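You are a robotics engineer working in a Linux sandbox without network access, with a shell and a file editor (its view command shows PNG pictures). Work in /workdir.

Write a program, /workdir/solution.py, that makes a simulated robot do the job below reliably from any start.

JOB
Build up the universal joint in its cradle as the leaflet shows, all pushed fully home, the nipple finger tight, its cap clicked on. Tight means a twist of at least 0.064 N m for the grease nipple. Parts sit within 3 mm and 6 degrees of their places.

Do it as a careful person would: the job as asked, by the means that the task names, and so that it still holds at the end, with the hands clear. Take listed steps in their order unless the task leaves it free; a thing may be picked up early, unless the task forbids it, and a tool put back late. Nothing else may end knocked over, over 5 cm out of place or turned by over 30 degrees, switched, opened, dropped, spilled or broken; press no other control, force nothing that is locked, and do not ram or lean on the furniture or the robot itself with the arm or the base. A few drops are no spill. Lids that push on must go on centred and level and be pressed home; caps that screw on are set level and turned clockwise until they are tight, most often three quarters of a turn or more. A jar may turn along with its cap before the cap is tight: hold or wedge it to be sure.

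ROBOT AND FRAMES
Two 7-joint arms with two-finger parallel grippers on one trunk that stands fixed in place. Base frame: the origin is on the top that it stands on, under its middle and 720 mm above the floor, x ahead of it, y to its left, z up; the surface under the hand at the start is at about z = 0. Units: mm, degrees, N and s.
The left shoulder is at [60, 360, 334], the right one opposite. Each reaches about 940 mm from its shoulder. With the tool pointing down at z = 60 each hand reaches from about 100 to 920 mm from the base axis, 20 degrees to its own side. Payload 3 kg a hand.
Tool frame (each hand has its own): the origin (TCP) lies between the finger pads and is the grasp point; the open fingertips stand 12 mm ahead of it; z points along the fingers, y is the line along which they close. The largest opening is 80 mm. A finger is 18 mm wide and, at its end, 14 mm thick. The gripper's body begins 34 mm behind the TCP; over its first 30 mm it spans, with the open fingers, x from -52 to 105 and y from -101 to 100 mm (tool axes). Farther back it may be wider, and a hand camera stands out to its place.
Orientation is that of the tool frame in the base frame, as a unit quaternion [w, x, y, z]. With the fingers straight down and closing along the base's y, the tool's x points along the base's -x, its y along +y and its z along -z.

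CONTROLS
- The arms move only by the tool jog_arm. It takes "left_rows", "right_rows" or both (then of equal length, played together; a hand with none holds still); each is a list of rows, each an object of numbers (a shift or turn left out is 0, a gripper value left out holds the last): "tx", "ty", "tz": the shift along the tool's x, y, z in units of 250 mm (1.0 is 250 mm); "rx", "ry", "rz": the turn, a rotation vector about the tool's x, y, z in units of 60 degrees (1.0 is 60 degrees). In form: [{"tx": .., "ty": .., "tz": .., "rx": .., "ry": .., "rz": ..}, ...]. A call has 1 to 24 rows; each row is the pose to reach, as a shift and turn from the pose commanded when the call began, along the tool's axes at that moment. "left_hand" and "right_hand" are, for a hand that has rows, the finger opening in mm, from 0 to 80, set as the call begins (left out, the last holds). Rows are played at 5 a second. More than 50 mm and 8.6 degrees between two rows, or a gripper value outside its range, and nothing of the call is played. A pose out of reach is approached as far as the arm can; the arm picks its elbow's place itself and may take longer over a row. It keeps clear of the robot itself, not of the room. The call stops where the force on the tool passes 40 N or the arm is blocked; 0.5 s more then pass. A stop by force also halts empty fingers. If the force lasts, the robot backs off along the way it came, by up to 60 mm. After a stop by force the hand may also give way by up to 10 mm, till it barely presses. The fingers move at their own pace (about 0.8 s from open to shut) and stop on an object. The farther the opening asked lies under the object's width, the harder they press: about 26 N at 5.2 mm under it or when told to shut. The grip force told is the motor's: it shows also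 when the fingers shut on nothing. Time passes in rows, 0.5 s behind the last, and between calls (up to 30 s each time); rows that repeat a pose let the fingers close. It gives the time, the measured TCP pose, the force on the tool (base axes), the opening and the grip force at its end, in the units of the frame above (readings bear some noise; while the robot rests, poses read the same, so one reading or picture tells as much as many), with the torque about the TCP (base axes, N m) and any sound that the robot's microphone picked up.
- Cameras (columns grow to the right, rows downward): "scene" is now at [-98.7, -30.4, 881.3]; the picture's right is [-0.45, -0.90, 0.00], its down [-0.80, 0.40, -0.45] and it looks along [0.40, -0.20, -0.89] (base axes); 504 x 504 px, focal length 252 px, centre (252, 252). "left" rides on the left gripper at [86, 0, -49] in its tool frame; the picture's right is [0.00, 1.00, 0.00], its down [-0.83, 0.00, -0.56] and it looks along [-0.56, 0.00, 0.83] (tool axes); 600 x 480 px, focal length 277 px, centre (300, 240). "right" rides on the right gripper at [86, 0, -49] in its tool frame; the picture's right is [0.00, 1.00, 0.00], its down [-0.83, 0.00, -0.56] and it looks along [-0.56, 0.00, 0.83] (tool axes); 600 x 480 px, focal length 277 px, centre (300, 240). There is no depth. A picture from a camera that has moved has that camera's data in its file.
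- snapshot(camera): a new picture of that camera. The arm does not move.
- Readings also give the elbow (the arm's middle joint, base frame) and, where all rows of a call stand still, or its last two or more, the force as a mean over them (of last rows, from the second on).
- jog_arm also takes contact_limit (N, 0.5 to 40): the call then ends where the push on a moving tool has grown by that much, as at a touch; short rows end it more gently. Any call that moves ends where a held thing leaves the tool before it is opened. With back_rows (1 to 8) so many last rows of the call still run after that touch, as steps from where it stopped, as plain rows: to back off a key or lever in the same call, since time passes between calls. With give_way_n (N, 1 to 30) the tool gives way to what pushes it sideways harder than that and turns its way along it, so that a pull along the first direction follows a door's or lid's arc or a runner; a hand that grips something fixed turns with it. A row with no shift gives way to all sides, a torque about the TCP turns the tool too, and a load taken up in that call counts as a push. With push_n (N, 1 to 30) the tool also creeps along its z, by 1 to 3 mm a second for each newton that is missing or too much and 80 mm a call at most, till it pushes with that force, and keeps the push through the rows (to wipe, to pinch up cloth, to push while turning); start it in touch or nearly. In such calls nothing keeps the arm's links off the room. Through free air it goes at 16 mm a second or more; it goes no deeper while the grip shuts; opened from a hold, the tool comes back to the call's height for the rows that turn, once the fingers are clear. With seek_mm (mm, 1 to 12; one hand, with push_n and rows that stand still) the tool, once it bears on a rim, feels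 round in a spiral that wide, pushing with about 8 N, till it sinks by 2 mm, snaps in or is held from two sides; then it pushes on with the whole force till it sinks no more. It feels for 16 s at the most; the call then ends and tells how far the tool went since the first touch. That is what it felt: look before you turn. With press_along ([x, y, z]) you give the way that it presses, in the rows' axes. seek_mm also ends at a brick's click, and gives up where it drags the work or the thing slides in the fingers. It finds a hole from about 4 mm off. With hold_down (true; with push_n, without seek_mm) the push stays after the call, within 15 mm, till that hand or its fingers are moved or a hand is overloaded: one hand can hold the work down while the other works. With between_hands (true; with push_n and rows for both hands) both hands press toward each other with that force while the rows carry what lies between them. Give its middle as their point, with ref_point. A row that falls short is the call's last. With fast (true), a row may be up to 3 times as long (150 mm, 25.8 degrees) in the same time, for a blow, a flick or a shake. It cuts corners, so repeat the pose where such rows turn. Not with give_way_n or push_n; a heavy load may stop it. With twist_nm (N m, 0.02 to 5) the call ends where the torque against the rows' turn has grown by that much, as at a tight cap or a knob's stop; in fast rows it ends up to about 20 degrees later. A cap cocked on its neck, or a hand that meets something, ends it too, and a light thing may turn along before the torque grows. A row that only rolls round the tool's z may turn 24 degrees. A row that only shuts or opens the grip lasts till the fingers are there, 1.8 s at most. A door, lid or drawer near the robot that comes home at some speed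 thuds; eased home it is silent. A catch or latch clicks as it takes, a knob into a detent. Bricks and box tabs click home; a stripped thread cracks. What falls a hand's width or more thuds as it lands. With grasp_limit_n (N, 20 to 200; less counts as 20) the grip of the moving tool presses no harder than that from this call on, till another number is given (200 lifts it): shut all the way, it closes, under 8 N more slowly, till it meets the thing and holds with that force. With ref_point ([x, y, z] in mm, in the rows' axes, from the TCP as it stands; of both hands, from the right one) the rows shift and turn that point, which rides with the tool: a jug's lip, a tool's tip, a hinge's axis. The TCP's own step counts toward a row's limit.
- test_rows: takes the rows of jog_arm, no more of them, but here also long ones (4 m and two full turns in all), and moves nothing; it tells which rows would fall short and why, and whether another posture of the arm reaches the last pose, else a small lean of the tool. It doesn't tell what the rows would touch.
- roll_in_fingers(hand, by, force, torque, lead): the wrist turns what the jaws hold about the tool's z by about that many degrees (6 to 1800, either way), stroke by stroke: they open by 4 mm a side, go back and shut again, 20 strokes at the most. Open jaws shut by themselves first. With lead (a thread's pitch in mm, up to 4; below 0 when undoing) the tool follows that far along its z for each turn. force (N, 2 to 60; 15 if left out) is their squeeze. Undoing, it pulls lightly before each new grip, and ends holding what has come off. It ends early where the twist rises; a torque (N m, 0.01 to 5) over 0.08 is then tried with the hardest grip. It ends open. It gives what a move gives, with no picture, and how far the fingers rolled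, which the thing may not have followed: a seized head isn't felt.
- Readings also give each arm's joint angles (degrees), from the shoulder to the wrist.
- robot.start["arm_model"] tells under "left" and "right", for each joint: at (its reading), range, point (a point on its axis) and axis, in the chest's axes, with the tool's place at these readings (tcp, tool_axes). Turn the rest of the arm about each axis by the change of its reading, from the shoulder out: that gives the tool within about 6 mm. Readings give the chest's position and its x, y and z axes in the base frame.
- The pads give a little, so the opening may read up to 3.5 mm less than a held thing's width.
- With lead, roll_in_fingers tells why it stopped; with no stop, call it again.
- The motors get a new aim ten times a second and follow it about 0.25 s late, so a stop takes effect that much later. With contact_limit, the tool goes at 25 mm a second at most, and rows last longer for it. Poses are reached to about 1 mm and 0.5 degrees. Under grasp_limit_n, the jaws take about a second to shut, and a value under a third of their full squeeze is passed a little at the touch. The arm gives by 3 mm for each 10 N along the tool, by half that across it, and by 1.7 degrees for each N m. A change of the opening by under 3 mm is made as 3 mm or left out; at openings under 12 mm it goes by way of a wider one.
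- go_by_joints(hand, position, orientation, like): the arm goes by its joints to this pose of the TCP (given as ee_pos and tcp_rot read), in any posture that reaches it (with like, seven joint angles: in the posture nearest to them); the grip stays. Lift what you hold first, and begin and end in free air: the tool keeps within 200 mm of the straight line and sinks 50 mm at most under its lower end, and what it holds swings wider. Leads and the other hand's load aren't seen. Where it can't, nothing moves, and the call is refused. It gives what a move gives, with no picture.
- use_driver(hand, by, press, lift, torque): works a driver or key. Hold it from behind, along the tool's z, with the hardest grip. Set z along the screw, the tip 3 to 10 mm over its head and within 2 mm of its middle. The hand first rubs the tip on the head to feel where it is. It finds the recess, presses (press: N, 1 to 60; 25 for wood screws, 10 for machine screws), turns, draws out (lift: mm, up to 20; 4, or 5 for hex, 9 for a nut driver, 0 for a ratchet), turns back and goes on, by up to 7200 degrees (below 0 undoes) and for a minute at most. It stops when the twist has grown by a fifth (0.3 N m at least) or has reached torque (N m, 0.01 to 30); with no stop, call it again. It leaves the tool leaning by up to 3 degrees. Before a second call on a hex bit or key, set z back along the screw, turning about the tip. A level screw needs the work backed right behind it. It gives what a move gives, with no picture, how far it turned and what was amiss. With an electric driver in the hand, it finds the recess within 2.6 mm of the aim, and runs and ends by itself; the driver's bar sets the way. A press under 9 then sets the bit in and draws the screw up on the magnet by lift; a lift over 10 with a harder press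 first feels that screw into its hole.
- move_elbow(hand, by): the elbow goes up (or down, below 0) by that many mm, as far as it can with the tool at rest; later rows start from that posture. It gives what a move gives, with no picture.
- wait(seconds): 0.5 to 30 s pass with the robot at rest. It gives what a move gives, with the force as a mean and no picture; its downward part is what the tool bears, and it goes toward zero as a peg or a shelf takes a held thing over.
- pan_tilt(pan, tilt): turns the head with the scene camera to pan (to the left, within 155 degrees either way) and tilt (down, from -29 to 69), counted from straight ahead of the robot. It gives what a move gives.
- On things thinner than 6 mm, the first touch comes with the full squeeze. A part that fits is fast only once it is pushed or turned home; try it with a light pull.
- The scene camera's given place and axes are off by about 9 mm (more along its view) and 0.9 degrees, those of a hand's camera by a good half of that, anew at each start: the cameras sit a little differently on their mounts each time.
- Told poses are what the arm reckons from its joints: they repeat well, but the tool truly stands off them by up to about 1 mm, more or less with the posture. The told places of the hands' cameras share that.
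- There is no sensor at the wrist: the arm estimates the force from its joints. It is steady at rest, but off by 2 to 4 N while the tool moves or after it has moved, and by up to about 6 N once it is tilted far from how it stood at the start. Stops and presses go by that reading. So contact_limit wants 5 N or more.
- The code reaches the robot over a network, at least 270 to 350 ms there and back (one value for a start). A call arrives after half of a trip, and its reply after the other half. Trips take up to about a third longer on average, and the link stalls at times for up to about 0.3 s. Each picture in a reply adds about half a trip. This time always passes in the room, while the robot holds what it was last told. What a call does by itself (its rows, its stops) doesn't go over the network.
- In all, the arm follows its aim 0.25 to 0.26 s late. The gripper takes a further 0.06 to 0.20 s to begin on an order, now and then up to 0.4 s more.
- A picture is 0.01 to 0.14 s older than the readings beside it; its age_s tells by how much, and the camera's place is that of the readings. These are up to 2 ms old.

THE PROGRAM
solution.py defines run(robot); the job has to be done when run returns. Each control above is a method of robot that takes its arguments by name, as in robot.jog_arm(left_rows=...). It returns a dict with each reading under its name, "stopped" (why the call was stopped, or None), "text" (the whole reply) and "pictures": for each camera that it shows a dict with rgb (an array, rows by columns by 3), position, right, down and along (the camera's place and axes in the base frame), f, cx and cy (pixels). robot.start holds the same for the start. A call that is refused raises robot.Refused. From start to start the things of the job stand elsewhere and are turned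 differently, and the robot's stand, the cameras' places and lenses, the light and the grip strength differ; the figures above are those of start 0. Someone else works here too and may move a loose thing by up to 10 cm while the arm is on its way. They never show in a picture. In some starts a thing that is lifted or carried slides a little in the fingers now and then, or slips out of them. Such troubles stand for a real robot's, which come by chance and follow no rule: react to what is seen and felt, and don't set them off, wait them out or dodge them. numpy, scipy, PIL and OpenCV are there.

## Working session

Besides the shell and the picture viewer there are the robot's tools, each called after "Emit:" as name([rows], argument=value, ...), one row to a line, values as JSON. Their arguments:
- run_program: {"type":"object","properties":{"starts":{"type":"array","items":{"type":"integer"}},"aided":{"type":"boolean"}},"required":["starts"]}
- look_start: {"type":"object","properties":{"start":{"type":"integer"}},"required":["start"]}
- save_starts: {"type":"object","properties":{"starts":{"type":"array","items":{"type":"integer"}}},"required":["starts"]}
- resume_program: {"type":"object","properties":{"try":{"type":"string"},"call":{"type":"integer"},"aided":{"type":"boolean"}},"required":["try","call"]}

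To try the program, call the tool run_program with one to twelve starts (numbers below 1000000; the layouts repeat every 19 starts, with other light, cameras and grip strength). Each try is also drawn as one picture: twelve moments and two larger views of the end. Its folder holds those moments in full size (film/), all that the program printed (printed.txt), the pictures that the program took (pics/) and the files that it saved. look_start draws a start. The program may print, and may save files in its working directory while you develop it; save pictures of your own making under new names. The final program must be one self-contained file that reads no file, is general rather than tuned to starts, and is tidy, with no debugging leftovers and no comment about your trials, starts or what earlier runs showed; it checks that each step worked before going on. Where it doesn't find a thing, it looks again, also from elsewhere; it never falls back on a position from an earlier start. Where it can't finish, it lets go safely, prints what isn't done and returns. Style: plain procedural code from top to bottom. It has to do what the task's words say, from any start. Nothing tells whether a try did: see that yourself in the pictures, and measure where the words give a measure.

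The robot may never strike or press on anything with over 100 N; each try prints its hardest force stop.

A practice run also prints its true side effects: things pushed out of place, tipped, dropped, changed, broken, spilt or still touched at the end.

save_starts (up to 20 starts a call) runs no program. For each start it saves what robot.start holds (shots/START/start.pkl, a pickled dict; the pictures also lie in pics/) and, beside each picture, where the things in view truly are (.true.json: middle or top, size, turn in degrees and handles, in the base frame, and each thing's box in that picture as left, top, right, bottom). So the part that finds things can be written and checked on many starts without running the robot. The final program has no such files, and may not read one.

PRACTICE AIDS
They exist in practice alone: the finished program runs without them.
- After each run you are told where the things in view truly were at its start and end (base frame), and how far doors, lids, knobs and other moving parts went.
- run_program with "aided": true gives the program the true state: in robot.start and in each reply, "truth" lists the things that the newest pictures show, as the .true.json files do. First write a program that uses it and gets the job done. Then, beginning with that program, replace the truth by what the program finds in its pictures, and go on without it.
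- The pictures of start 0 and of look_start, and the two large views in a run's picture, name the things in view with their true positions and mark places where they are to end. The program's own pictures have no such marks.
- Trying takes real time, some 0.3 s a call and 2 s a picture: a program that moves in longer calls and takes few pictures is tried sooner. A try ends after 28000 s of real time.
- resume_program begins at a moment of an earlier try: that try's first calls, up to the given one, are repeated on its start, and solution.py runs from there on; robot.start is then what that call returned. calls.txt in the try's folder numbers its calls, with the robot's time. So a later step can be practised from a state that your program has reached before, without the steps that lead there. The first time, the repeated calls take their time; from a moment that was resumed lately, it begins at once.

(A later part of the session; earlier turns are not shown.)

```bash
cd /workdir; cat src/65* src/67*
```

```text
# ---------------------------------------------------------------- measuring close up

def measure_cross(view):
    """Corrects the pose of the cross, and of the kit with it. Tells whether the cross was seen."""
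    tubes, cover, before = cross_model(), cross_cover(), STATE["cross"]
    level = np.r_[before[0][:2], STATE["kit"][0][2]], about(Z, turn_vector(before[1])[2])
    pose = search_pose([view], tubes, [level], grid((5, 5, 1), 1), cover)[0]
    pose = fit_pose([view], tubes, pose, np.array([3, 3, 0.5, 0.1, 0.1, 2]), cover, (4, 2.5, 2, 1.5))
    share = support(view, moved(tubes, pose), cover)
    print(f'   cross v{view.get("n")}', pose[0].round(2), turn_vector(pose[1]).round(2), round(share, 2))  # DEV
    shown(view, moved(tubes, pose), cover)  # DEV
    if share > 0.4:
        STATE["kit"], STATE["cross"] = shifted(STATE["kit"], (pose[0] - before[0]) * [1, 1, 0]), pose
    return share > 0.4


def measure_kit(views):
    """Corrects how the board is turned, from the parts that wait in their holders."""
    waiting = moved(tubes_of(parts_on("kit")), inverse(STATE["kit"]))
    turned = [spun(STATE["kit"], yaw) for yaw in sorted(np.arange(-6, 6.1, 0.5), key=abs)]
    pose = search_pose(views[:1], waiting + CRADLE_TUBES, turned, grid((2, 2, 0), 1), reluctance=0.002)[0]
    STATE["kit"] = fit_pose(views, waiting + CRADLE_TUBES, pose, np.array([1, 1, 0.01, 0.01, 0.01, 0.5]), (), (2.5, 1.5))
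    print('   kit', STATE["kit"][0].round(2), turn_vector(STATE["kit"][1]).round(2), [round(support(view, moved(waiting, STATE["kit"])), 2) for view in views if waiting])  # DEV
    shown(views[0], moved(waiting + CRADLE_TUBES, STATE["kit"]))  # DEV


def measure_resting(view, part):
    """Corrects the pose of a part that waits to be picked up. Tells whether it was seen."""
    tubes, before = PART_TUBES[part["kind"]], pose_of(part)
    cover = holder_tubes() + ([] if over_cross(before[0]) else known_tubes([part]))
    view = cleaned(view, part["kind"])
    pose = search_pose([view], tubes, [before], grid((10, 10, 0), 0.8), cover, reluctance=0.01, kind=part["kind"])[0]
    model = moved(tubes, (np.zeros(3), pose[1]))
    centre, axes = fit_pose([view], model, (pose[0], np.eye(3)), np.array([2, 2, 0.3, 1, 1, 2]), cover, (2.5, 1.5))
    pose = centre, axes @ pose[1]
    print(f'   resting v{view.get("n")}', part["kind"], pose[0].round(2), (pose[0] - before[0]).round(2), pose[1][:, 2].round(2), end='')  # DEV
    seen = is_seen(view, part["kind"], pose, cover, 0.4)
    if seen:
        note_pose(part, "kit", pose)
    return seen


def holder_tubes():
    stands = [(np.array(centre) - Z * 12, Z, 7, 14, 0) for centre in HOLDERS["nipple"]]
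    return moved(stands, STATE["kit"])


def measure_held_ring(view, part):
    """A held ring is seen edge-on. Its far end stands out; its near end is only used once it is known to have slid."""
    centre, axes = part["pose"]
    model = moved(PART_TUBES[part["kind"]][:1], (np.zeros(3), axes))
    expected = compose(view["tool"], (centre, np.eye(3)))
    near_end = moved([((12, 0, -6), Y, 9, 13, 0)], view["tool"])
    shifts, shares = grid((8, 0, 9), 0.5), []
    for likely in (length(shifts) == 0, abs(shifts[:, 0]) < 1.2 + 0.35 * shifts[:, 2], length(shifts) < 9):
        pose = search_pose([view], model, [expected], shifts[likely] @ view["tool"][1].T, reluctance=0.01)[0]
        pose = fit_pose([view], model, pose, np.array([0.5, 0.01, 0.5, 0.01, 0.01, 0.01]), near_end, (2.5, 1.5))
        end = outline(view, moved(model, pose), near_end)[0]
        inside, outside = (tint(view, "warm", end + (pose[0] - end) * by) for by in (0.05, -0.05))
        shares.append(support(view, moved(model, pose), near_end))
        print(f'   held v{view.get("n")}', part["kind"], likely.sum(), compose(inverse(expected), pose)[0].round(2), round(shares[-1], 2), np.round([inside.mean(), outside.mean()], 2))  # DEV
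        if shares[-1] > 0.6 and np.median(inside - outside) > 0.04:
            shown(view, moved(model, pose))  # DEV
            part["pose"] = place(inverse(view["tool"]), pose[0]), axes
            return True
    return shares[0] > 0.35


def measure_held(view, part, cover=()):
    """Corrects the pose of a part in the fingers, where it may have slid or swung. Tells whether it was seen."""
    if is_pinch(inverse(part["pose"])):
        return measure_held_ring(view, part)
    centre, axes = part["pose"]
    model = moved(PART_TUBES[part["kind"]], (np.zeros(3), axes))
    expected = compose(view["tool"], (centre, np.eye(3)))
    tilted = [(expected[0], expected[1] @ about(Y, tilt)) for tilt in sorted(range(-20, 21, 5), key=abs)]
    pose = search_pose([view], model, tilted, grid((8, 0, 8), 0.7) @ view["tool"][1].T, cover, reluctance=0.02)[0]
    slid = length(pose[0] - expected[0]) > 2.5 or length(turn_vector(pose[1] @ expected[1].T)) > 6
    spread = np.array([1.5, 0.2, 1.5 if slid else 0.5, 0.5, 3 if slid else 1, 0.5])
    pose = fit_pose([view], model, pose, spread, cover, (2.5, 1.5), pose if slid else expected)
    share = support(view, moved(model, pose), cover)
    print(f'   held v{view.get("n")}', part["kind"], compose(inverse(expected), pose)[0].round(2), turn_vector(expected[1].T @ pose[1]).round(1), 'SLID' if slid else '', round(share, 2))  # DEV
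    shown(view, moved(model, pose), cover)  # DEV
    if share > 0.35:
        part["pose"] = compose(inverse(view["tool"]), (pose[0], pose[1] @ axes))
    return share > 0.35


def seat(axis, distance):
    """The pose of a part that sits this far out along an axis of the cross."""
    return compose(STATE["cross"], (axis * distance, upright(axis)))


def distance_out(pose, axis):
    return place(inverse(STATE["cross"]), pose[0]) @ axis


def shows_bare_nipple(view, cap_pose):
    """Whether the nipple, which is much like the cap in colour and size, matches a picture better than the cap."""
    tubes, cover = PART_TUBES["nipple"], moved(CROSS_TUBES + CROSS_BODY, STATE["cross"])
    pose = fit_pose([view], tubes, seat(Z, HOME["nipple"]), np.array([0.3, 0.3, 1, 1, 1, 0.1]), cover, (2.5, 1.5))
    return support(view, moved(tubes, pose), cover) > support(view, moved(PART_TUBES["cap"], cap_pose), cover)


def measure_seated(view, part, low, high, doubt=0.0):
    """Corrects how far out on its seat a part sits, between these bounds. Tells whether it was seen there."""
    kind, tubes, axis = part["kind"], PART_TUBES[part["kind"]], part["seat"]
    cover = moved(CROSS_TUBES + CROSS_BODY, STATE["cross"]) + tubes_of(others(parts_on("cross"), [part]))
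    middle = seat(axis, (low + high) / 2)
    pose = search_pose([view], tubes, [middle], grid((0, 0, (high - low) / 2), 0.5) @ middle[1].T, cover, kind=kind)[0]
    pose = fit_pose([view], tubes, pose, np.array([0.2, 0.2, 2, 1, 1, 0.1]), cover, (2.5, 1.5))
    print(f'   seated v{view.get("n")}', part["kind"], axis, round(distance_out(pose, axis), 2), 'tilt', round(angle_between(pose[1][:, 2], middle[1][:, 2]), 1), end='')  # DEV
    seen = (is_seen(view, kind, pose, cover, doubt + (0.15 if kind in COLOUR else 0.62))
            and not (kind == "cap" and shows_bare_nipple(view, pose)))
    if seen:
        note_pose(part, "cross", seat(axis, distance_out(pose, axis)))
    return seen

# ---------------------------------------------------------------- searching for loose parts

# The angles from the upright at which the axis of a loose part may stand; rings may lean on something.
PITCHES = {"dust ring": range(0, 91, 15), "seal": range(0, 91, 15), "cup": (0, 20, 70, 90, 110, 160, 180),
           "nipple": (0, 45, 75, 90, 105, 135), "cap": (0, 90, 180)}
MOUTH = {"cup": 14.3, "cap": 3.5}


def spot(view, kind, margin):
    """Where a picture may show a loose part, on the board or within a margin of it, as (score, pose)."""
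    bare = cleaned(view, kind, known_tubes())
    tiles = on_ground(place(STATE["kit"], grid((420, 480, 0), 30) + X * 20))
    tiles = tiles[(off_board(tiles) <= margin) & ~over_cross(tiles) & in_sight(bare, project(bare, tiles))]
    if kind in COLOUR and len(tiles):
        tints = np.sort(tint(bare, COLOUR[kind], tiles[:, None] + grid((15, 15, 0), 2.5) + Z * 8))
        tiles = tiles[np.argsort(np.maximum(np.median(tints, axis=1), np.median(tints)) - tints[:, -8])[:10]]
    pitches, found = [pitch for pitch in PITCHES[kind] if pitch % 30 == 0], []
    for tile in tiles:
        poses = resting_poses(kind, tile, pitches, 20)
        pose, score = search_pose([bare], PART_TUBES[kind], poses, grid((18, 18, 0), 2), kind=kind)
        found.append((score + (colour_contrast(bare, kind, pose)[0] - 0.6 if kind in COLOUR else 0), pose))
    spot.last = sorted(found, key=lambda spotted: -spotted[0])  # DEV
    return found


def mouth_shows(view, kind, pose):
    """Over zero if the end of a cup or cap that faces the camera is open or closed as its pose has it, else under."""
    facing = unit(camera_of(view)[0] - pose[0]) @ pose[1][:, 2]
    mouth = moved(rims((np.sign(facing) * HALF[kind], MOUTH[kind])), pose)
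    return facing * (0.33 - support(view, mouth)) if len(outline(view, mouth, known_tubes())[0]) > 8 else 0


def measure_loose(views, kind, guess):
    """How surely (up to 1) close pictures show a loose part near a point, and its pose."""
    tubes, cover = PART_TUBES[kind], [] if over_cross(guess) else known_tubes()
    poses = resting_poses(kind, on_ground(guess), PITCHES[kind], 15)
    bare, views = ([cleaned(view, kind, wiped) for view in views] for wiped in (cover, ()))
    pose = search_pose(bare, tubes, poses, grid((18, 18, 4), (3, 3, 4)) + Z * 4, blur=2.0, kind=kind)[0]
    tilted = [(pose[0], pose[1] @ turn(tilt)) for tilt in grid((10, 10, 0), 5)]
    pose = search_pose(bare, tubes, tilted, grid((3, 3, 4), 1), kind=kind)[0]
    pose = fit_pose(views, tubes, pose, np.array([3, 3, 3, 8, 8, 0.01]), cover, (4, 2.5, 2, 1.5))
    if kind in MOUTH: print('   mouth', np.round([mouth_shows(view, kind, pose) for view in views], 2))  # DEV
    if kind in MOUTH and sum(mouth_shows(view, kind, pose) for view in views) < 0:
        pose = fit_pose(views, tubes, (pose[0], pose[1] @ about(X, 180)), np.array([3, 3, 3, 8, 8, 0.01]), cover, (2, 1.5))
    rests = resting_poses(kind, on_ground(pose[0]), (0, 90, 180), 1)
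    rest = min(rests, key=lambda rest: angle_between(rest[1][:, 2], pose[1][:, 2]))
    if angle_between(rest[1][:, 2], pose[1][:, 2]) < 5 and abs(rest[0][2] - pose[0][2]) < 2.5:
        pose = rest
    shares = [support(view, moved(tubes, pose), cover) for view in views]
    colours = [colour_contrast(view, kind, pose, cover)[0] if kind in COLOUR else 1 for view in views]
    print('   loose', kind, pose[0].round(1), pose[1][:, 2].round(2), np.round(shares, 2), np.round(colours, 2))  # DEV
    for view in views: shown(view, moved(tubes, pose), cover)  # DEV
    return np.median(np.minimum(shares, colours)), (pose[0], upright(pose[1][:, 2]))


def find_cross_again(robot, hands):
    """Looks for the cross from higher up, in case the kit has been moved. Gives the picture, or None."""
    before = STATE["cross"]
    for view in look_from_above(robot, hands, [(before[0], 300)]):
        search_cross(view, 120)
        STATE["cross"] = fit_pose([view], cross_model(), STATE["cross"], np.array([5, 5, 0.3, 0.1, 0.1, 4]), cross_cover())
        if support(view, moved(cross_model(), STATE["cross"]), cross_cover()) > 0.4:
            STATE["kit"] = compose(STATE["cross"], compose(inverse(before), STATE["kit"]))
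            measure_kit([view])
            return view
        STATE["cross"] = before
    return None


def examine(robot, kind, guess):
    """Looks closely, from three sides, at something that may be a lost part. Tells how surely it is, and its pose."""
    outward = unit((guess - STATE["cross"][0]) * [1, 1, 0] + X)
    targets = [(guess + outward * out + np.cross(Z, outward) * side, 190) for out, side in ((0, -70), (80, 0), (0, 70))]
    # A cup or cap does not stay on top of the cross, where the hub and the nipple look much like them.
    views = [] if over_cross(guess) and kind in MOUTH else look_from_above(robot, HANDS, targets, [80] * 3)
    print('   examined', guess.round(), [view['n'] for view in views], None, near(robot.snapshot(camera=views[0]['camera']), guess, 40) if views and 'truth' in robot.start else '')  # DEV
    return measure_loose(views, kind, guess) if views else (0, None)


def guesses_for(robot, part):
    """The points at which a lost part may lie: where it was last known, then on the board, then round it."""
    kind, guesses = part["kind"], [on_ground(pose_of(part)[0]) + Z * 10]
    yield guesses[0]
    board = [part["pose"][0][:2], (20, 0), (20, 170), (20, -170)]
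    surroundings = itertools.product((-130, 170), (-200, 0, 200))
    for lookouts, margin in ((board, 20), (surroundings, 300)):
        spotted = [(0.5, seat(Z, CROSS_TOP))]
        for x, y in lookouts:
            for view in look_from_above(robot, HANDS, [(place(STATE["kit"], (x, y, BOARD_TOP)), 290)], [80]):
                spotted += spot(view, kind, margin)
                print(f'   spotted v{view["n"]}', [(round(float(score), 2), pose[0].round().tolist()) for score, pose in spotted[:0] + spot.last[:4]])  # DEV
        most = len(guesses) + 6
        for score, (guess, _) in sorted(spotted, key=lambda found: -found[0]):
            if score > 0.1 and len(guesses) < most and all(length(guess - earlier) > 14 for earlier in guesses):
                guesses.append(guess)
                yield guess


def search_part(robot, part):
    """Looks for a lost part, first on its seat if it was near that. Tells whether it was found."""
    find_cross_again(robot, HANDS)
    kind, best = part["kind"], (0, None)
    if part["seat"] is not None and length(pose_of(part)[0] - seat(part["seat"], ENGAGED[kind])[0]) < 40:
        for view in look_from_above(robot, HANDS, [(STATE["cross"][0], 190)], [80]):
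            if measure_cross(view) and measure_seated(view, part, HOME[kind] - 1.5, ENGAGED[kind] + 5, 0.1):
                return True
    for guess in guesses_for(robot, part):
        found = examine(robot, kind, guess)
        if found[0] > 0.4 and length((found[1][0] - guess)[:2]) > 10:
            found = examine(robot, kind, found[1][0])
        best = max(best, found, key=lambda sighting: sighting[0])
        if best[0] > 0.62:
            break
    if best[0] > 0.5:
        note_pose(part, "kit", best[1])
    return best[0] > 0.5
```

```bash
cd /workdir; cat src/70*
```

```text
# ---------------------------------------------------------------- ways to hold and to push a part
# A grip is a tool pose in the frame of the part.

SIDE_ON = np.column_stack([Z, Y, -X])
PUSH_OPENING = {"dust ring": 26.0, "seal": 26.0, "cup": 20.0, "cap": 0.0}

# How far from the middle of the cross a part is still clear of its seat, from where on it stays when let go,
# and how far in the hand takes it.
CLEAR = {"dust ring": 71.0, "seal": 71.0, "cup": 82.0, "nipple": 35.0, "cap": 47.0}
ENGAGED = {"dust ring": 58.7, "seal": 58.7, "cup": 66.0, "nipple": 29.0, "cap": 37.0}
TAKEN_TO = {"dust ring": 54.0, "seal": 57.3, "cup": 53.0, "nipple": 25.5, "cap": 28.0}

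# The angles from the upright at which a part may be set down outside a holder, the better first.
REST_PITCHES = {"dust ring": [(0, 180)], "seal": [(0, 180)], "cup": [(0,), (90,), (180,)],
                "nipple": [(0,), (90,)], "cap": [(0,), (90,), (180,)]}

FAIR_MERIT = 0.2


def squashes(kind, grip):
    """A seal that is held across goes oval, so it can be carried that way but not fitted."""
    return kind == "seal" and not is_pinch(grip)


def openings(kind, grip):
    """How far the fingers are opened to take a part, to let it go, and while they hold it."""
    width = width_in(kind, grip)
    return width + 12.5, width + (6.5 if is_pinch(grip) else 9.5), width - 11 * squashes(kind, grip)


def both_ways(grips):
    return [spun(grip, angle) for grip in grips for angle in (0, 180)]


def tip_depth(tilt):
    """How far the lowest corner of the fingertips lies under the TCP when the tool leans."""
    return FINGERTIP * np.cos(np.radians(tilt)) + PAD_HALF_WIDTH * abs(np.sin(np.radians(tilt)))


def from_the_end(tip_height, tilts):
    """Grips from the outer end of a part, with the lowest corner of the fingertips at a height along it."""
    return both_ways((Z * (tip_height + tip_depth(tilt)), about(Y, tilt - 90) @ SIDE_ON) for tilt in tilts)


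def grips_for(kind):
    """Rings are pinched by their wall, at one side; cups are held across, nipple and cap from above."""
    if kind in RINGS:
        return [compose(grip, (-X * 21.6, np.eye(3))) for grip in both_ways([spun((X * 7, SIDE_ON), 90)])]
    if kind == "cup":
        return both_ways((X * (tip_depth(tilt) - 9), about(Y, tilt) @ SIDE_ON) for tilt in range(-40, 1, 10))
    if kind == "nipple":
        return from_the_end(-3.5, [0, 15, 30, 45])
    return from_the_end(-5, [0, 15]) + [shifted(grip, X * 6) for grip in from_the_end(-5, [25, 40, 52])]


def stray_grips(part):
    """Grips across a part that lies anyhow, as low as the ground allows, with the tool upright or leaning."""
    centre, axes = pose_of(part)
    raised = over_cross(centre)
    low = centre - Z * min(7, centre[2] - on_ground(centre)[2] - (1.5 if raised else 0.8))
    leans = (0, 25, 35, 43, 50) + (65, 75) * bool(raised)
    grasps = []
    for side, lean in itertools.product((-axes[:, 1], axes[:, 1])[:1 if abs(axes[2, 2]) > 0.98 else 2], leans):
        ahead = unit(np.cross(side, Z))
        tool = np.column_stack([-ahead, np.cross(Z, ahead), -Z]) @ about(Y, -lean)
        # The lower corner of the fingertips comes under the middle of a ring, and short of it on thicker parts.
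        short = 2 * PAD_HALF_WIDTH * np.cos(np.radians(lean)) - 8
        if part["kind"] in RINGS and lean:
            short = min(short, 0)
        grasps.append((low - ahead * short - tool @ (PAD_HALF_WIDTH, 0, FINGERTIP), tool))
    camera_up = [grasp for grasp in both_ways(grasps) if grasp[1][2, 0] > -0.6]
    return [compose(inverse((centre, axes)), grasp) for grasp in camera_up]


def rescue_grips(kind, cover):
    """Grips of all sorts, across a part and along it, that hold a point of it this far inside the edge of the pads."""
    span, wall = min(HALF[kind] - 0.5, WIDTH[kind] / 4), RADIUS[kind] - 3.5 if RADIUS[kind] > 10 else 0
    across = [(axes, np.outer([-span, span], Z)) for axes in about(Y, np.arange(0, 360, 15)) @ SIDE_ON]
    along = [(SIDE_ON @ about(Z, angle), circle(wall, 24)) for angle in (-90, 90)]
    return [[(min(points, key=lambda point: point @ axes @ (side, 0, 1))
              - axes @ (side * (PAD_HALF_WIDTH - cover), 0, FINGERTIP - cover), axes)
             for axes, points in sort for side in (-1, 0, 1)] for sort in (across, along)]


def pushes_for(kind):
    """Tool poses that touch a part's outer face: astride the journal, or with the fingertips on the cap."""
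    if kind == "cap":
        return from_the_end(HALF[kind], [0, 15, 30])
    return both_ways([(X * 3.5 + Z * (HALF[kind] + PAD_HALF_WIDTH), SIDE_ON)])


def from_above(pose, grip, step, lean=56.6):
    """The angles by which a grip may be turned round a part so that the hand leans no more than this."""
    return [angle for angle in np.arange(0, 360, step)
            if angle_between(compose(spun(pose, angle), grip)[1][:, 2], -Z) < lean]


def lifting(grasp, lift):
    """The stroke that comes down to a grasp, lifts what it holds and backs away."""
    free = shifted(grasp, Z * lift)
    return [backed(grasp, 60), grasp, free, backed(free, 55)]


def spins_round(kind, pose, grip):
    """The angles from which a grip can come down on a resting part."""
    step = 60 if kind == "nipple" else 7.5 if kind == "cup" else 15
    return from_above(pose, grip, step, 80 if over_cross(pose[0]) else 56.6)


def pick_strokes(kind, pose, grip):
    """Strokes that come down on a resting part and take it up."""
    strokes = []
    for angle in spins_round(kind, pose, grip):
        # A hand that leans sideways takes a cup higher up, to keep its lower finger off the frame.
        rise = min(13.5 * abs(np.sin(np.radians(angle))), 3.5) if kind == "cup" and abs(pose[1][2, 2]) < 0.5 else 0
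        strokes.append(lifting(compose(spun(pose, angle), shifted(grip, X * rise)), 20))
    return strokes


def seat_strokes(axis, grip, outer, inner):
    """Strokes that come down beside a seat and then go in along it. The hand does not lean in over the cross."""
    strokes = []
    for angle in from_above(seat(axis, 0), grip, 30 if axis[2] else 15) if grip[1][2, 2] < 0.12 else []:
        start, end = (compose(spun(seat(axis, distance), angle), grip) for distance in (outer, inner))
        strokes.append([backed(start, 40), start, end, backed(end, 60)])
    return strokes


def free_rests(part):
    """Groups of poses in which a part may be set down to be gripped anew, the better first.

    A ring that lies on top of the cross leaves room for the steep grip that it takes to stand it in a holder.
    The last groups lie a little over the ground, for grips in which the fingertips stand out beyond the part.
    """
    kind = part["kind"]
    holders = [compose(STATE["kit"], (centre, axes @ about(X, flip)))
               for centre, axes in holder_poses(kind) for flip in (0, 180)[:1 + (kind != "nipple")]]
    spots = on_ground(place(STATE["kit"], [(0, 0, 0)] if kind in RINGS else FREE_SPOTS))
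    groups = [[rest for spot in spots for rest in resting_poses(kind, spot + Z * height, pitches, 90)]
              for height in (0, 7) for pitches in REST_PITCHES[kind]]
    taken = [pose_of(other)[0] for other in others(parts_on("kit"), [part])]
    return [[rest for rest in rests if all(length(rest[0] - centre) > 30 for centre in taken)]
            for rests in [holders] + groups]


def place_options(hand, part, axis, grip):
    """The options to put a part on a seat or, without an axis, to set it down."""
    kind, fingers = part["kind"], openings(part["kind"], grip)[1:]
    if axis is not None:
        return ranked(hand, seat_strokes(axis, grip, CLEAR[kind], max(TAKEN_TO[kind], HOME[kind])), fingers, [part])
    for rank, rests in enumerate(free_rests(part)):
        ends = [shifted(compose(spun(rest, angle), grip), Z * 3) for rest in rests for angle in spins_round(kind, rest, grip)]
        options = ranked(hand, [[backed(end, 60), end] for end in ends], fingers, [part])
        if options:
            return [(merit - 0.7 * rank, *rest) for merit, *rest in options]
    return []


def ways_to_pick(part, grips):
    """For each hand and grip that can take a part from where it rests or hangs, the options to do so."""
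    kind, pose, ways = part["kind"], pose_of(part), {}
    for hand, (number, grip) in itertools.product(HANDS, enumerate(grips)):
        if part["on"] == "cross":
            distance = distance_out(pose, part["seat"])
            strokes = [stroke[::-1] for stroke in seat_strokes(part["seat"], grip, CLEAR[kind], distance)]
        else:
            strokes = pick_strokes(kind, pose, grip)
        options = ranked(hand, strokes, openings(kind, grip)[::2], [part])
        if options:
            ways[hand, number] = options[:10]
    return ways


def ways_to_place(part, axis, grips, holds):
    """For each of these hands and grips, the options to put a part down."""
    return {(hand, number): place_options(hand, part, axis, grips[number])[:10] for hand, number in holds}


def carries(picking, placing):
    """The options to pick a part up, each rated together with the best way to put it down afterwards."""
    return [(max(min(merit, put[0]) + (merit + put[0]) / 5 - effort(posture, put[3]) for put in placing[hold]),
             hand, stroke, posture)
            for hold in picking if placing[hold] for merit, hand, stroke, posture in picking[hold]]


def best_merit(options):
    return max([option[0] for option in options], default=-2)


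def seats_for(part):
    """The goal of a part, then the free journals on which it could change hands or grips, then None for the board."""
    taken = [fitted["seat"] for fitted in others(parts_on("cross"), [part]) if fitted["kind"] == part["kind"]]
    free = [axis for axis in JOURNALS if all(axis @ other < 1 for other in taken + [part["goal"]])]
    return [part["goal"]] + ([] if part["goal"][2] else free) + [None]


def rescue_options(part):
    """The options to get a part out of a tight spot in any grip that will hold it, the firmer the better."""
    kind, pose, options = part["kind"], pose_of(part), []
    things = [thing for thing in obstacles([part]) if length(thing[0] - pose[0]) < 190]
    for cover in (6, 3.5, 2.5):
        for grips in rescue_grips(kind, cover):
            grasps = [compose(spun(pose, angle), grip) for grip in grips for angle in from_above(pose, grip, 15, 76)]
            fingers = np.add(width_in(kind, grips[0]), (0, 6))
            gaps = grasp_gaps(grasps + [shifted(grasp, Z * 12) for grasp in grasps], fingers, things) if grasps else [[]]
            strokes = [lifting(grasp, 12 if lifted > 0 else 4)
                       for grasp, gap, lifted in zip(grasps, gaps[0], gaps[0][len(grasps):]) if gap > 0]
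            options += [(merit - (6 - cover) / 8, *rest) for hand in HANDS
                        for merit, *rest in ranked(hand, strokes[::len(strokes) // 100 + 1], fingers, [part], 8)]
        if best_merit(options) > FAIR_MERIT:
            break
    return options


def plan_carry(part):
    """The seat to take a part to, and the options to pick it up for that: straight to its goal if that is fair."""
    hanging, plans = part["on"] == "cross", []
    for grips, drawback in [(grips_for(part["kind"]), 0), (stray_grips(part), 0.2)][:2 - hanging]:
        picking = ways_to_pick(part, grips)
        seats = seats_for(part)[:1 if hanging else None if drawback else -1]
        for axis in [None] if squashes(part["kind"], grips[0]) else seats:
            options = carries(picking, ways_to_place(part, axis, grips, picking))
            if best_merit(options) > FAIR_MERIT:
                return axis, options
            detour = 0 if axis is part["goal"] else 0.5 if axis is None else 0.15
            plans.append((best_merit(options) - drawback - detour if options else -9, axis, options))
        if max(plan[0] for plan in plans) > -0.2:
            break
    if not hanging and max(plan[0] for plan in plans) < -0.6:
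        options = rescue_options(part)
        plans.append((best_merit(options) - 1.5 if options else -9, None, options))
    return max(plans, key=lambda plan: plan[0])[1:]


def share_out(parts):
    """These parts in the order of the journals that get them, so that the hardest carry is the easiest."""
    grips = grips_for(parts[0]["kind"])
    picking = [ways_to_pick(part, grips) for part in parts]
    placing = [ways_to_place(parts[0], axis, grips, set().union(*picking)) for axis in JOURNALS]
    table = np.array([[best_merit(carries(picks, puts)) for puts in placing] for picks in picking])
    print('   share', parts[0]["kind"], '\n', table.round(2))  # DEV
    table[:, 0] = np.maximum(table[:, 0], np.minimum(table[:, 1:].max(axis=1), FAIR_MERIT))
    orders = itertools.permutations(range(len(parts)))
    return [parts[k] for k in max(orders, key=lambda order: sorted(table[order, range(len(parts))].round(2)))]
```

```bash
cd /workdir; cat src/80* src/90* src/dev_helpers.py; cat dev/x_rand.py dev/x_run_rand.py
```

```text
# ---------------------------------------------------------------- the steps

def withdraw(robot, hand, opening=None):
    """Backs the tool out along its fingers, first opening them if asked."""
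    here = aimed_pose(hand)
    waiting = [] if opening is None else [(here, 1)] * 4
    move(robot, hand, *waiting, (backed(here, 22), 8), (backed(here, 60), 20), opening=opening)


def come_down(robot, hand, goal, opening, tolerance, short=0):
    """Lines the tool up over a goal and lowers it there. Tells whether it got there, or stopped only this far short."""
    above = backed(goal, min(30, length(goal[0] - aimed_pose(hand)[0])))
    free = move(robot, hand, (above, 5), (backed(goal, 6), 5), (goal, 2), opening=opening, contact_limit=8)
    there = settle(robot, hand, tolerance) if free else length(tool_pose(hand)[0] - goal[0]) < short
    if not there:
        withdraw(robot, hand)
    return there


def feel_along(robot, hand, start, end):
    """Moves a held part from start to end in small circles that die away, so that it finds its way on or in."""
    offsets = circle(1, 4) @ upright(unit(end[0] - start[0])).T
    shares = np.arange(1, 25) / 24
    radii = np.interp((1 - shares) * length(end[0] - start[0]), (1.5, 3), (0, 1.5))
    poses = [shifted(start, (end[0] - start[0]) * shares[k] + offsets[k % 4] * radii[k]) for k in range(24)]
    return jog(robot, hand, poses, contact_limit=12)


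def tip_height(pose, opening):
    """How far the fingertips are over the ground."""
    corners = place(pose, list(itertools.product((-PAD_HALF_WIDTH, PAD_HALF_WIDTH),
                                                 (-opening / 2 - 14, opening / 2 + 14), [FINGERTIP])))
    return (corners - on_ground(corners))[:, 2].min()


def pick_up(robot, part):
    """Takes a part from where it rests or hangs, in a grip that suits its next seat."""
    kind = part["kind"]
    axis, options = plan_carry(part)
    print('   plan', axis, len(options), round(best_merit(options), 2))  # DEV
    hand, stroke = begin_best(robot, options)
    if hand is None:
        note_lost(part)
        return
    grip = compose(inverse(pose_of(part)), stroke[1])
    opening, _, width = openings(kind, grip)
    if stroke_gaps(stroke, [opening], obstacles([part]))[0] <= 0:
        opening = width_in(kind, grip) + 6
    stroke = [compose(inverse(pose_of(part)), pose) for pose in stroke]
    view = take_view(robot, hand)
    if not (check_seat(view, part) if part["on"] == "cross" else measure_resting(view, part)):
        note_lost(part)
        return
    _, grasp, free, away = (compose(pose_of(part), pose) for pose in stroke)
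    low = tip_height(grasp, opening) < 1.8 and not over_cross(grasp[0])
    if not come_down(robot, hand, shifted(grasp, Z * 3 * low), opening, 0.9 if is_pinch(grip) else 1.4, 2):
        note_lost(part)
        return
    if low:
        move(robot, hand, (shifted(grasp, -Z * 4), 0.6), contact_limit=6)
        note_pose(part, "kit", shifted(pose_of(part), -Z * tip_height(tool_pose(hand), opening)))
    if abs(set_fingers(robot, hand, width * squashes(kind, grip)) - width + 0.7) > 2.7:
        withdraw(robot, hand, opening)
        note_lost(part)
        return
    note_pose(part, hand, pose_of(part))
    part.update(pose=(part["pose"][0] * [1, 0, 1], part["pose"][1]), seat=axis, home=False)
    part["taken at"] = part["pose"][0]
    move(robot, hand, (free, 7), (away, 20))


def tool_for(part, pose):
    """The tool pose, turned as little as can be, that gives a held part the middle and the axis of a pose."""
    tool = aimed_pose(part["on"])[1]
    tool = swing(tool @ part["pose"][1][:, 2], pose[1][:, 2]) @ tool
    return pose[0] - tool @ part["pose"][0], tool


def seating_pose(part, distance):
    return tool_for(part, seat(part["seat"], distance))


def slide_on(robot, part):
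    """Moves a held part in along its seat. Rings, and cups that would not go on, feel their way over the end."""
    hand, kind = part["on"], part["kind"]
    start, end = (seating_pose(part, distance) for distance in (CLEAR[kind], TAKEN_TO[kind]))
    if kind in RINGS or kind == "cup" and part["misses"]:
        near, over = (seating_pose(part, JOURNAL_END + HALF[kind] + by) for by in (0.5, -10))
        if not (move(robot, hand, (start, 2), (near, 2), contact_limit=8) and feel_along(robot, hand, near, over)):
            return
        start = over
    move(robot, hand, (start, 2), (end, max(0.9, length(end[0] - start[0]) / 20)), contact_limit=16 if kind == "cap" else 8)


def put_back(robot, part):
    """Sets a held part down, in a holder if it can. It may tip or roll then, so it counts as lost."""
    hand, kind, grip = part["on"], part["kind"], inverse(part["pose"])
    stroke = begin_best(robot, place_options(hand, part, None, grip))[1]
    if stroke is None:
        return
    rest = compose(shifted(stroke[1], -Z * 3), part["pose"])
    if not is_pinch(grip) and not squashes(kind, grip):
        measure_held(take_view(robot, hand), part)
    end = tool_for(part, rest)
    if come_down(robot, hand, shifted(end, Z * 14), None, 1.2) and part["on"] == hand:
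        feel_along(robot, hand, aimed_pose(hand), end)
        note_lost(part)
        withdraw(robot, hand, openings(kind, grip)[1])


def holds_well(view, part, cover=()):
    """Measures a held part. Tells whether it is still gripped well enough to be fitted."""
    seen = measure_held(view, part, cover)
    return not is_pinch(inverse(part["pose"])) or seen and length(part["pose"][0] - part["taken at"]) < 4


def put_on(robot, part):
    """Takes a held part to its seat, slides or presses it on and lets go."""
    hand, kind, grip = part["on"], part["kind"], inverse(part["pose"])
    for axis in [part["seat"]] + seats_for(part)[1:]:
        if axis is None or begin_best(robot, place_options(hand, part, axis, grip))[0] or part["on"] != hand:
            break
    part["seat"] = axis
    if axis is None or part["on"] != hand:
        return
    view = take_view(robot, hand)
    if not holds_well(view, part):
        part["seat"] = None
        return
    if not measure_cross(view):
        find_cross_again(robot, [hand])
        return
    if not come_down(robot, hand, seating_pose(part, CLEAR[kind]), None, 1.2) or part["on"] != hand:
        return
    view = take_view(robot, hand)
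    measure_cross(view)
    well_held = holds_well(view, part, moved(cross_model() + CROSS_BODY, STATE["cross"]))
    STATE["heard"] = ""
    start = seating_pose(part, CLEAR[kind])
    if well_held:
        slide_on(robot, part)
    distance = distance_out(pose_of(part), axis)
    print('   taken to', distance.round(2), STATE["heard"])  # DEV
    if part["on"] == hand and distance > ENGAGED[kind]:
        move(robot, hand, (start, 4))
        withdraw(robot, hand)
        part["misses"] += 1
        if part["misses"] % 2 == 0 or not well_held:
            part["seat"] = None
        return
    if part["on"] == hand:
        note_pose(part, "cross", seat(axis, distance))
        part["fast"] = "snap" in STATE["heard"]
    withdraw(robot, hand, openings(kind, grip)[1])
    if part["on"] == "cross":
        check_seat(take_view(robot, hand), part)


def at_goal(part):
    return part["on"] == "cross" and np.array_equal(part["seat"], part["goal"])


def check_seat(view, part, span=5):
    """Measures how far out a part sits, and notes whether it is home. Tells whether it was seen."""
    kind = part["kind"]
    measure_cross(view)
    expected = distance_out(pose_of(part), part["seat"])
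    seen = measure_seated(view, part, max(expected - span, HOME[kind] - 1.5), max(expected, HOME[kind]) + span)
    part["home"] = (seen and distance_out(pose_of(part), part["seat"]) < HOME[kind] + 1.3
                    and at_goal(part) and (part["fast"] or not part["seat"][2]))
    if not seen:
        note_lost(part)
    return seen


def line_up_push(robot, kind, axis, outer, inner, opening, without):
    """Brings the fingers down in front of a seat. Gives the hand and its pose in the frame of the seat."""
    strokes = [stroke for push in pushes_for(kind) for stroke in seat_strokes(axis, push, outer, inner)]
    hand, stroke = begin_best(robot, [option for hand in HANDS for option in ranked(hand, strokes, [opening], without)])
    if hand is not None:
        push = compose(inverse(seat(axis, outer)), stroke[1])
        if not measure_cross(take_view(robot, hand)):
            find_cross_again(robot, HANDS)
        elif come_down(robot, hand, compose(seat(axis, outer), push), opening, 1.2):
            return hand, push
    return None, None


def push_home(robot, part):
    """Pushes a part that hangs on its seat as far as it goes."""
    kind, axis = part["kind"], part["seat"]
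    outer = max(distance_out(pose_of(part), axis) + 6, 0 if axis[2] else JOURNAL_END - 4)
    hand, push = line_up_push(robot, kind, axis, outer, HOME[kind], PUSH_OPENING[kind], [part])
    if hand is None:
        return
    near, end = (compose(seat(axis, HOME[kind] + by), push) for by in (2, -7 if kind == "cap" else -2.3))
    move(robot, hand, (near, 2), (end, 0.8), contact_limit=18 if kind == "cap" else 8)
    distance = distance_out(compose(tool_pose(hand), inverse(push)), axis)
    print('   pushed to', distance.round(2), reading(hand, "wrist_force"))  # DEV
    note_pose(part, "cross", seat(axis, distance))
    part["fast"] = True
    clear = compose(seat(axis, distance + 4), push)
    move(robot, hand, (clear, 3), (backed(clear, 22), 8), (backed(clear, 60), 20))
    check_seat(take_view(robot, hand), part)


def slide_kit(robot, axis, by):
    """Slides the kit away from the end of a journal, with open fingers that bear on the two journals across it."""
    touch = JOURNAL_RADIUS - HALF["seal"]
    for _ in range(3):
        hand, push = line_up_push(robot, "seal", axis, touch + 6, touch + 1, 76, [])
        if hand is not None:
            distance = touch + 6
            for _ in range(3):
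                missing = distance + by + 2 - touch
                if missing > 2:
                    ahead = shifted(aimed_pose(hand), -STATE["cross"][1] @ axis * missing)
                    move(robot, hand, (ahead, 3), contact_limit=32)
                    distance = distance_out(compose(tool_pose(hand), inverse(push)), axis)
            clear = compose(seat(axis, distance + 6), push)
            move(robot, hand, (clear, 3), (backed(clear, 60), 15))
            for name in ("kit", "cross"):
                STATE[name] = compose(STATE[name], (axis * (distance + 2 - touch), np.eye(3)))
            find_cross_again(robot, HANDS)
            return


def make_room(robot):
    """Slides the kit by less than 5 cm if it stands so near the base of an arm that a journal is hard to reach."""
    centre, axes = STATE["cross"]
    facing = min(JOURNALS, key=lambda axis: axes[0] @ axis)
    part = STATE["parts"][0]
    if all(best_merit(place_options(hand, part, facing, grip)) < 0.5 for hand in HANDS for grip in grips_for("seal")):
        slide_kit(robot, facing, 36)
        slide_kit(robot, max(JOURNALS, key=lambda axis: centre[1] * axes[1] @ axis), 28)


def screw_in(robot, part):
    """Turns the nipple, which stands in its hole, until it is finger tight."""
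    distance, opening = distance_out(pose_of(part), Z), WIDTH["nipple"] + 13
    strokes = seat_strokes(Z, grips_for("nipple")[0], distance + 15, distance)
    strokes = [stroke[:3] + [spun(stroke[2], angle) for angle in (-50, 0, 50, 0)] + stroke[3:] for stroke in strokes]
    hand, stroke = begin_best(robot, [option for hand in HANDS
                                      for option in ranked(hand, strokes, [opening], [part])])
    if hand is None:
        return
    grip = compose(inverse(seat(Z, distance)), stroke[2])
    if not (check_seat(take_view(robot, hand), part)
            and come_down(robot, hand, compose(pose_of(part), grip), opening, 0.8)):
        return
    take_view(robot, hand)  # DEV
    for _ in range(4):
        reply = robot.roll_in_fingers(hand=hand, by=720, force=15, torque=0.1, lead=1.5)
        note_reply(hand, reply)
        debug('roll', hand, reply)  # DEV
        if reply["stopped"]:
            break
    part["fast"] = "torque asked" in str(reply["stopped"])
    note_pose(part, "cross", seat(Z, distance_out(compose(tool_pose(hand), inverse(grip)), Z)))
    withdraw(robot, hand)
    check_seat(take_view(robot, hand), part)


def install(robot, part):
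    """Brings a part home on its seat from wherever it is. Tells whether that worked."""
    STATE["tried"] = []
    for _ in range(20):
        if _ >= ROUNDS[0] or STATE["readings"]["t"] > ROUNDS[1]: return False  # DEV
        print('STEP', part["kind"], part["goal"], part["seat"], part["on"], STATE["readings"]["t"], 'calls', CALLS[0])  # DEV
        if part["on"] is None:
            if not search_part(robot, part):
                return dev_skip(robot, part)  # DEV
                return False
        elif part["on"] in HANDS:
            (put_back if part["seat"] is None else put_on)(robot, part)
        elif not at_goal(part):
            pick_up(robot, part)
        elif part["kind"] == "nipple":
            screw_in(robot, part)
        else:
            push_home(robot, part)
        if part["home"]:
            return True
    return False


def inspect(robot):
    """Looks at the whole cross, and measures the outermost part on each journal."""
    outermost = {tuple(part["seat"]): part for part in parts_on("cross") if not part["seat"][2]}
    for view in look_from_above(robot, HANDS, [(STATE["cross"][0], 190)]):
        for part in outermost.values():
            check_seat(view, part, 25)


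def finish(robot, parts):
    """Works on these parts until a look at the cross shows that they are all home. Gives one that is not, or None."""
    for _ in range(4):
        for part in parts:
            if not part["home"] and not install(robot, part):
                return part
        inspect(robot)
        if all(part["home"] for part in parts):
            break
    return next((part for part in parts if not part["home"]), None)


def take_stock(start):
    STATE.update(readings=start, aim={}, heard="", tried=[], parts=list_parts())
    STATE["mount"] = {"scene": (np.zeros(3), np.eye(3)), "left": NOMINAL_MOUNT, "right": NOMINAL_MOUNT}
    STATE["shoulder"], STATE["told offset"] = {}, {}
    for hand in HANDS:
        STATE["shoulder"][hand] = np.add(start["chest position"], start["arm_model"][hand]["point"][0])
        told_tool = compose(told_camera(start["pictures"][hand]), inverse(NOMINAL_MOUNT))
        STATE["told offset"][hand] = told_tool[0] - reading(hand, "ee_pos")


def build_joint(robot):
    """Does the steps of the leaflet in their order. Gives what could not be done, or None."""
    overviews = find_kit(robot)
    if not overviews:
        return "the kit was not found, so nothing is fitted"
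    measure_kit(overviews)
    score, (centre, _) = max((found for view in overviews for found in spot(view, "cap", 70)), key=lambda found: found[0])
    print('cap', score, centre)  # DEV
    if score > 0.65:
        note_pose(STATE["parts"][-1], "kit", (centre, np.eye(3)))
    make_room(robot)
    due = []
    for kind in HOME:
        parts = [part for part in STATE["parts"] if part["kind"] == kind]
        for part, axis in zip(share_out(parts), JOURNALS) if len(parts) > 1 else [(parts[0], Z)]:
            part["goal"] = axis
            due.append(part)
        if kind == "cap":
            note_lost(parts[0])  # It stands loose, so it is looked for anew.
        due = dev_filter(due)  # DEV
        failed = finish(robot, due)
        if failed:
            return f"a {failed['kind']} could not be fitted, and the steps after it are left undone"
    return None


def run(robot):
    robot = Counted(robot); to_log()  # DEV
    take_stock(robot.start)
    undone = build_joint(robot)
    for part in parts_on(*HANDS):
        put_back(robot, part)
    for hand in HANDS:
        park(robot, hand)
    print(f"Not finished: {undone}." if undone else "The universal joint is built up.")
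    print('END', STATE["readings"]["t"], 'calls', CALLS[0])  # DEV
import pickle, time, builtins  # DEV
LOG=[None]  # DEV
def to_log():  # DEV
    LOG[0]=open('log.txt','a',buffering=1)  # DEV
def print(*a,**k):  # DEV
    if LOG[0]: builtins.print(*a,**k,file=LOG[0])  # DEV
    if not LOG[0] or str(a[0]).startswith(('The ','Not ','END','LOST','TEST')): builtins.print(*a,**k)  # DEV
STD=('stopped','text','t','chest position','chest axes','head pan, tilt','truth','pictures','taken','stops so far')  # DEV
VERBOSE=[1]  # DEV
def debug(tag,hand,r,aim=None,joints=None):  # DEV
    ex={k:v for k,v in r.items() if k not in STD and not k.startswith('left_') and not k.startswith('right_') and 'joints allow' not in k and not k.startswith('stopped in')}  # DEV
    e='' if aim is None else (tool_pose(hand)[0]-aim[0]).round(1).tolist()+[round(float(length(turn_vector(tool_pose(hand)[1]@aim[1].T))),1)]  # DEV
    if VERBOSE[0] or ex or r['stopped']:  # DEV
        print('  ',tag,hand[0],r['t'],r[hand+'_ee_pos'],'e',e,'F',r[hand+'_wrist_force'],'op',r[hand+'_opening'],r[hand+'_grip_force'],'J',[round(v) for v in r[hand+'_joint angles']],'' if joints is None else int(abs(np.array(r[hand+'_joint angles'])-joints).max()),ex or '',(r['stopped'] or '')[:70])  # DEV
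def snap(robot,h,name):  # DEV
    r=robot.snapshot(camera=h)  # DEV
    pickle.dump((r['pictures'][h],{k:v for k,v in STATE['readings'].items() if k!='pictures'},r.get('truth')),open(name+'.pkl','wb'))  # DEV
    return r  # DEV
def near(r,p,d=30):  # DEV
    return [(t['name'],t['centre'],t['yaw'],t['tilt']) for t in r.get('truth') or [] if np.linalg.norm(np.array(t['centre'])-p)<d]  # DEV
KEPT=[0]  # DEV
def keep(view):  # DEV
    KEPT[0]+=1; view['n']=KEPT[0]  # DEV
    v={k:x for k,x in view.items()}; v['image']=np.clip(view['image']+.5,0,255).astype(np.uint8)  # DEV
    st={k:x for k,x in STATE.items() if k!='readings'}; st['readings']={k:x for k,x in STATE['readings'].items() if k not in ('pictures','truth')}  # DEV
    pickle.dump((v,st),open(f'v{KEPT[0]:03d}.pkl','wb'))  # DEV
def shown(view,tubes,cover=()):  # DEV
    P=outline(view,tubes,cover)[0]  # DEV
    if 'n' in view and len(P):  # DEV
        with open('marks.pkl','ab') as f: pickle.dump((view['n'],project(view,P)),f)  # DEV
CALLS=[0]  # DEV
class Counted:  # DEV
    def __init__(s,r): s.r=r; s.start=r.start; s.Refused=r.Refused  # DEV
    def __getattr__(s,n):  # DEV
        def f(**k):  # DEV
            CALLS[0]+=1; return getattr(s.r,n)(**k)  # DEV
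        return f  # DEV
def dev_filter(due): return due  # DEV
def dev_skip(robot, part):  # DEV
    print('LOST', part["kind"], part["goal"], STATE["readings"]["t"])  # DEV
    for t in robot.snapshot(camera='scene').get('truth') or []:  # DEV
        if part["kind"].split()[-1] in t['name']: print('      ', t['name'], t['centre'], t.get('yaw'), t.get('tilt'))  # DEV
    part.update(home=True, on=None)  # DEV
    return True  # DEV
ROUNDS=[20, 4000]  # DEV

def maybe_drop(robot, hand, where):
    held = parts_on(hand)
    if held and held[0].get("drop") == where:
        part = held[0]; part["drop"] = None; at = pose_of(part)[0]
        robot.jog_arm(**{hand + "_rows": [{}] * 6, hand + "_hand": 60.0})
        set_fingers(robot, hand, 0)
        known = [pose_of(p)[0] for p in parts_on("kit", "cross")]
        found = [(np.subtract(t['centre'], STATE["kit"][0]).round().tolist(), t.get('yaw'), t.get('tilt')) for t in robot.snapshot(camera='scene').get('truth') or []
                 if part["kind"].split()[-1] in t['name'] and all(length(np.array(t['centre']) - k) > 8 for k in known)]
        print('TEST drop', part["kind"], where, (at - STATE["kit"][0]).round(), '->', found)
        return True

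plain_travel, plain_slide_on = travel, slide_on
def travel(robot, hand, joints):
    if maybe_drop(robot, hand, "lift"): return False
    if any(p.get("drop") == "mid" for p in parts_on(hand)):
        route = [reading(hand, "joint angles")] + (find_route(hand, reading(hand, "joint angles"), joints, 0) or [joints])
        k = RNG[0].integers(len(route) - 1)
        for q in route[1:k + 1] + [route[k] + (route[k + 1] - route[k]) * RNG[0].uniform(0.3, 0.9)]: go_by_joints(robot, hand, q)
        if maybe_drop(robot, hand, "mid"): return False
    ok = plain_travel(robot, hand, joints)
    return not maybe_drop(robot, hand, "pre") and ok

def slide_on(robot, part):
    if not maybe_drop(robot, part["on"], "seat"): plain_slide_on(robot, part)

RNG = [None]
def random_drops(robot, kinds, count=2):
    RNG[0] = np.random.default_rng(int(np.asarray(robot.start["pictures"]["scene"]["rgb"]).sum()))
    take_stock(robot.start)
    overviews = find_kit(robot); measure_kit(overviews)
    score, (centre, _) = max((found for view in overviews for found in spot(view, "cap", 70)), key=lambda found: found[0])
    note_pose(STATE["parts"][-1], "kit", (centre, np.eye(3)))
    make_room(robot)
    chosen = sorted(RNG[0].permutation(4)[:count])
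    for kind in kinds:
        parts = [part for part in STATE["parts"] if part["kind"] == kind]
        pairs = list(zip(share_out(parts), JOURNALS)) if len(parts) > 1 else [(parts[0], Z)]
        for part, axis in [pairs[k] for k in chosen] if len(parts) > 1 else pairs:
            part["goal"] = axis; part["drop"] = RNG[0].choice(["lift", "mid", "mid", "pre", "seat"]); t = STATE["readings"]["t"]
            ok = install(robot, part)
            print('TEST', kind, axis, ok and part["on"], round(STATE["readings"]["t"] - t), 'calls', CALLS[0])
            for p in parts_on(*HANDS): put_back(robot, p)
            if kind == "nipple" and not (ok and part["on"]): return

def run(robot):
    robot = Counted(robot); to_log(); ROUNDS[:] = [14, 2600]
    random_drops(robot, list(HOME), 2)
    for hand in HANDS: park(robot, hand)
    print('END', STATE["readings"]["t"])
```

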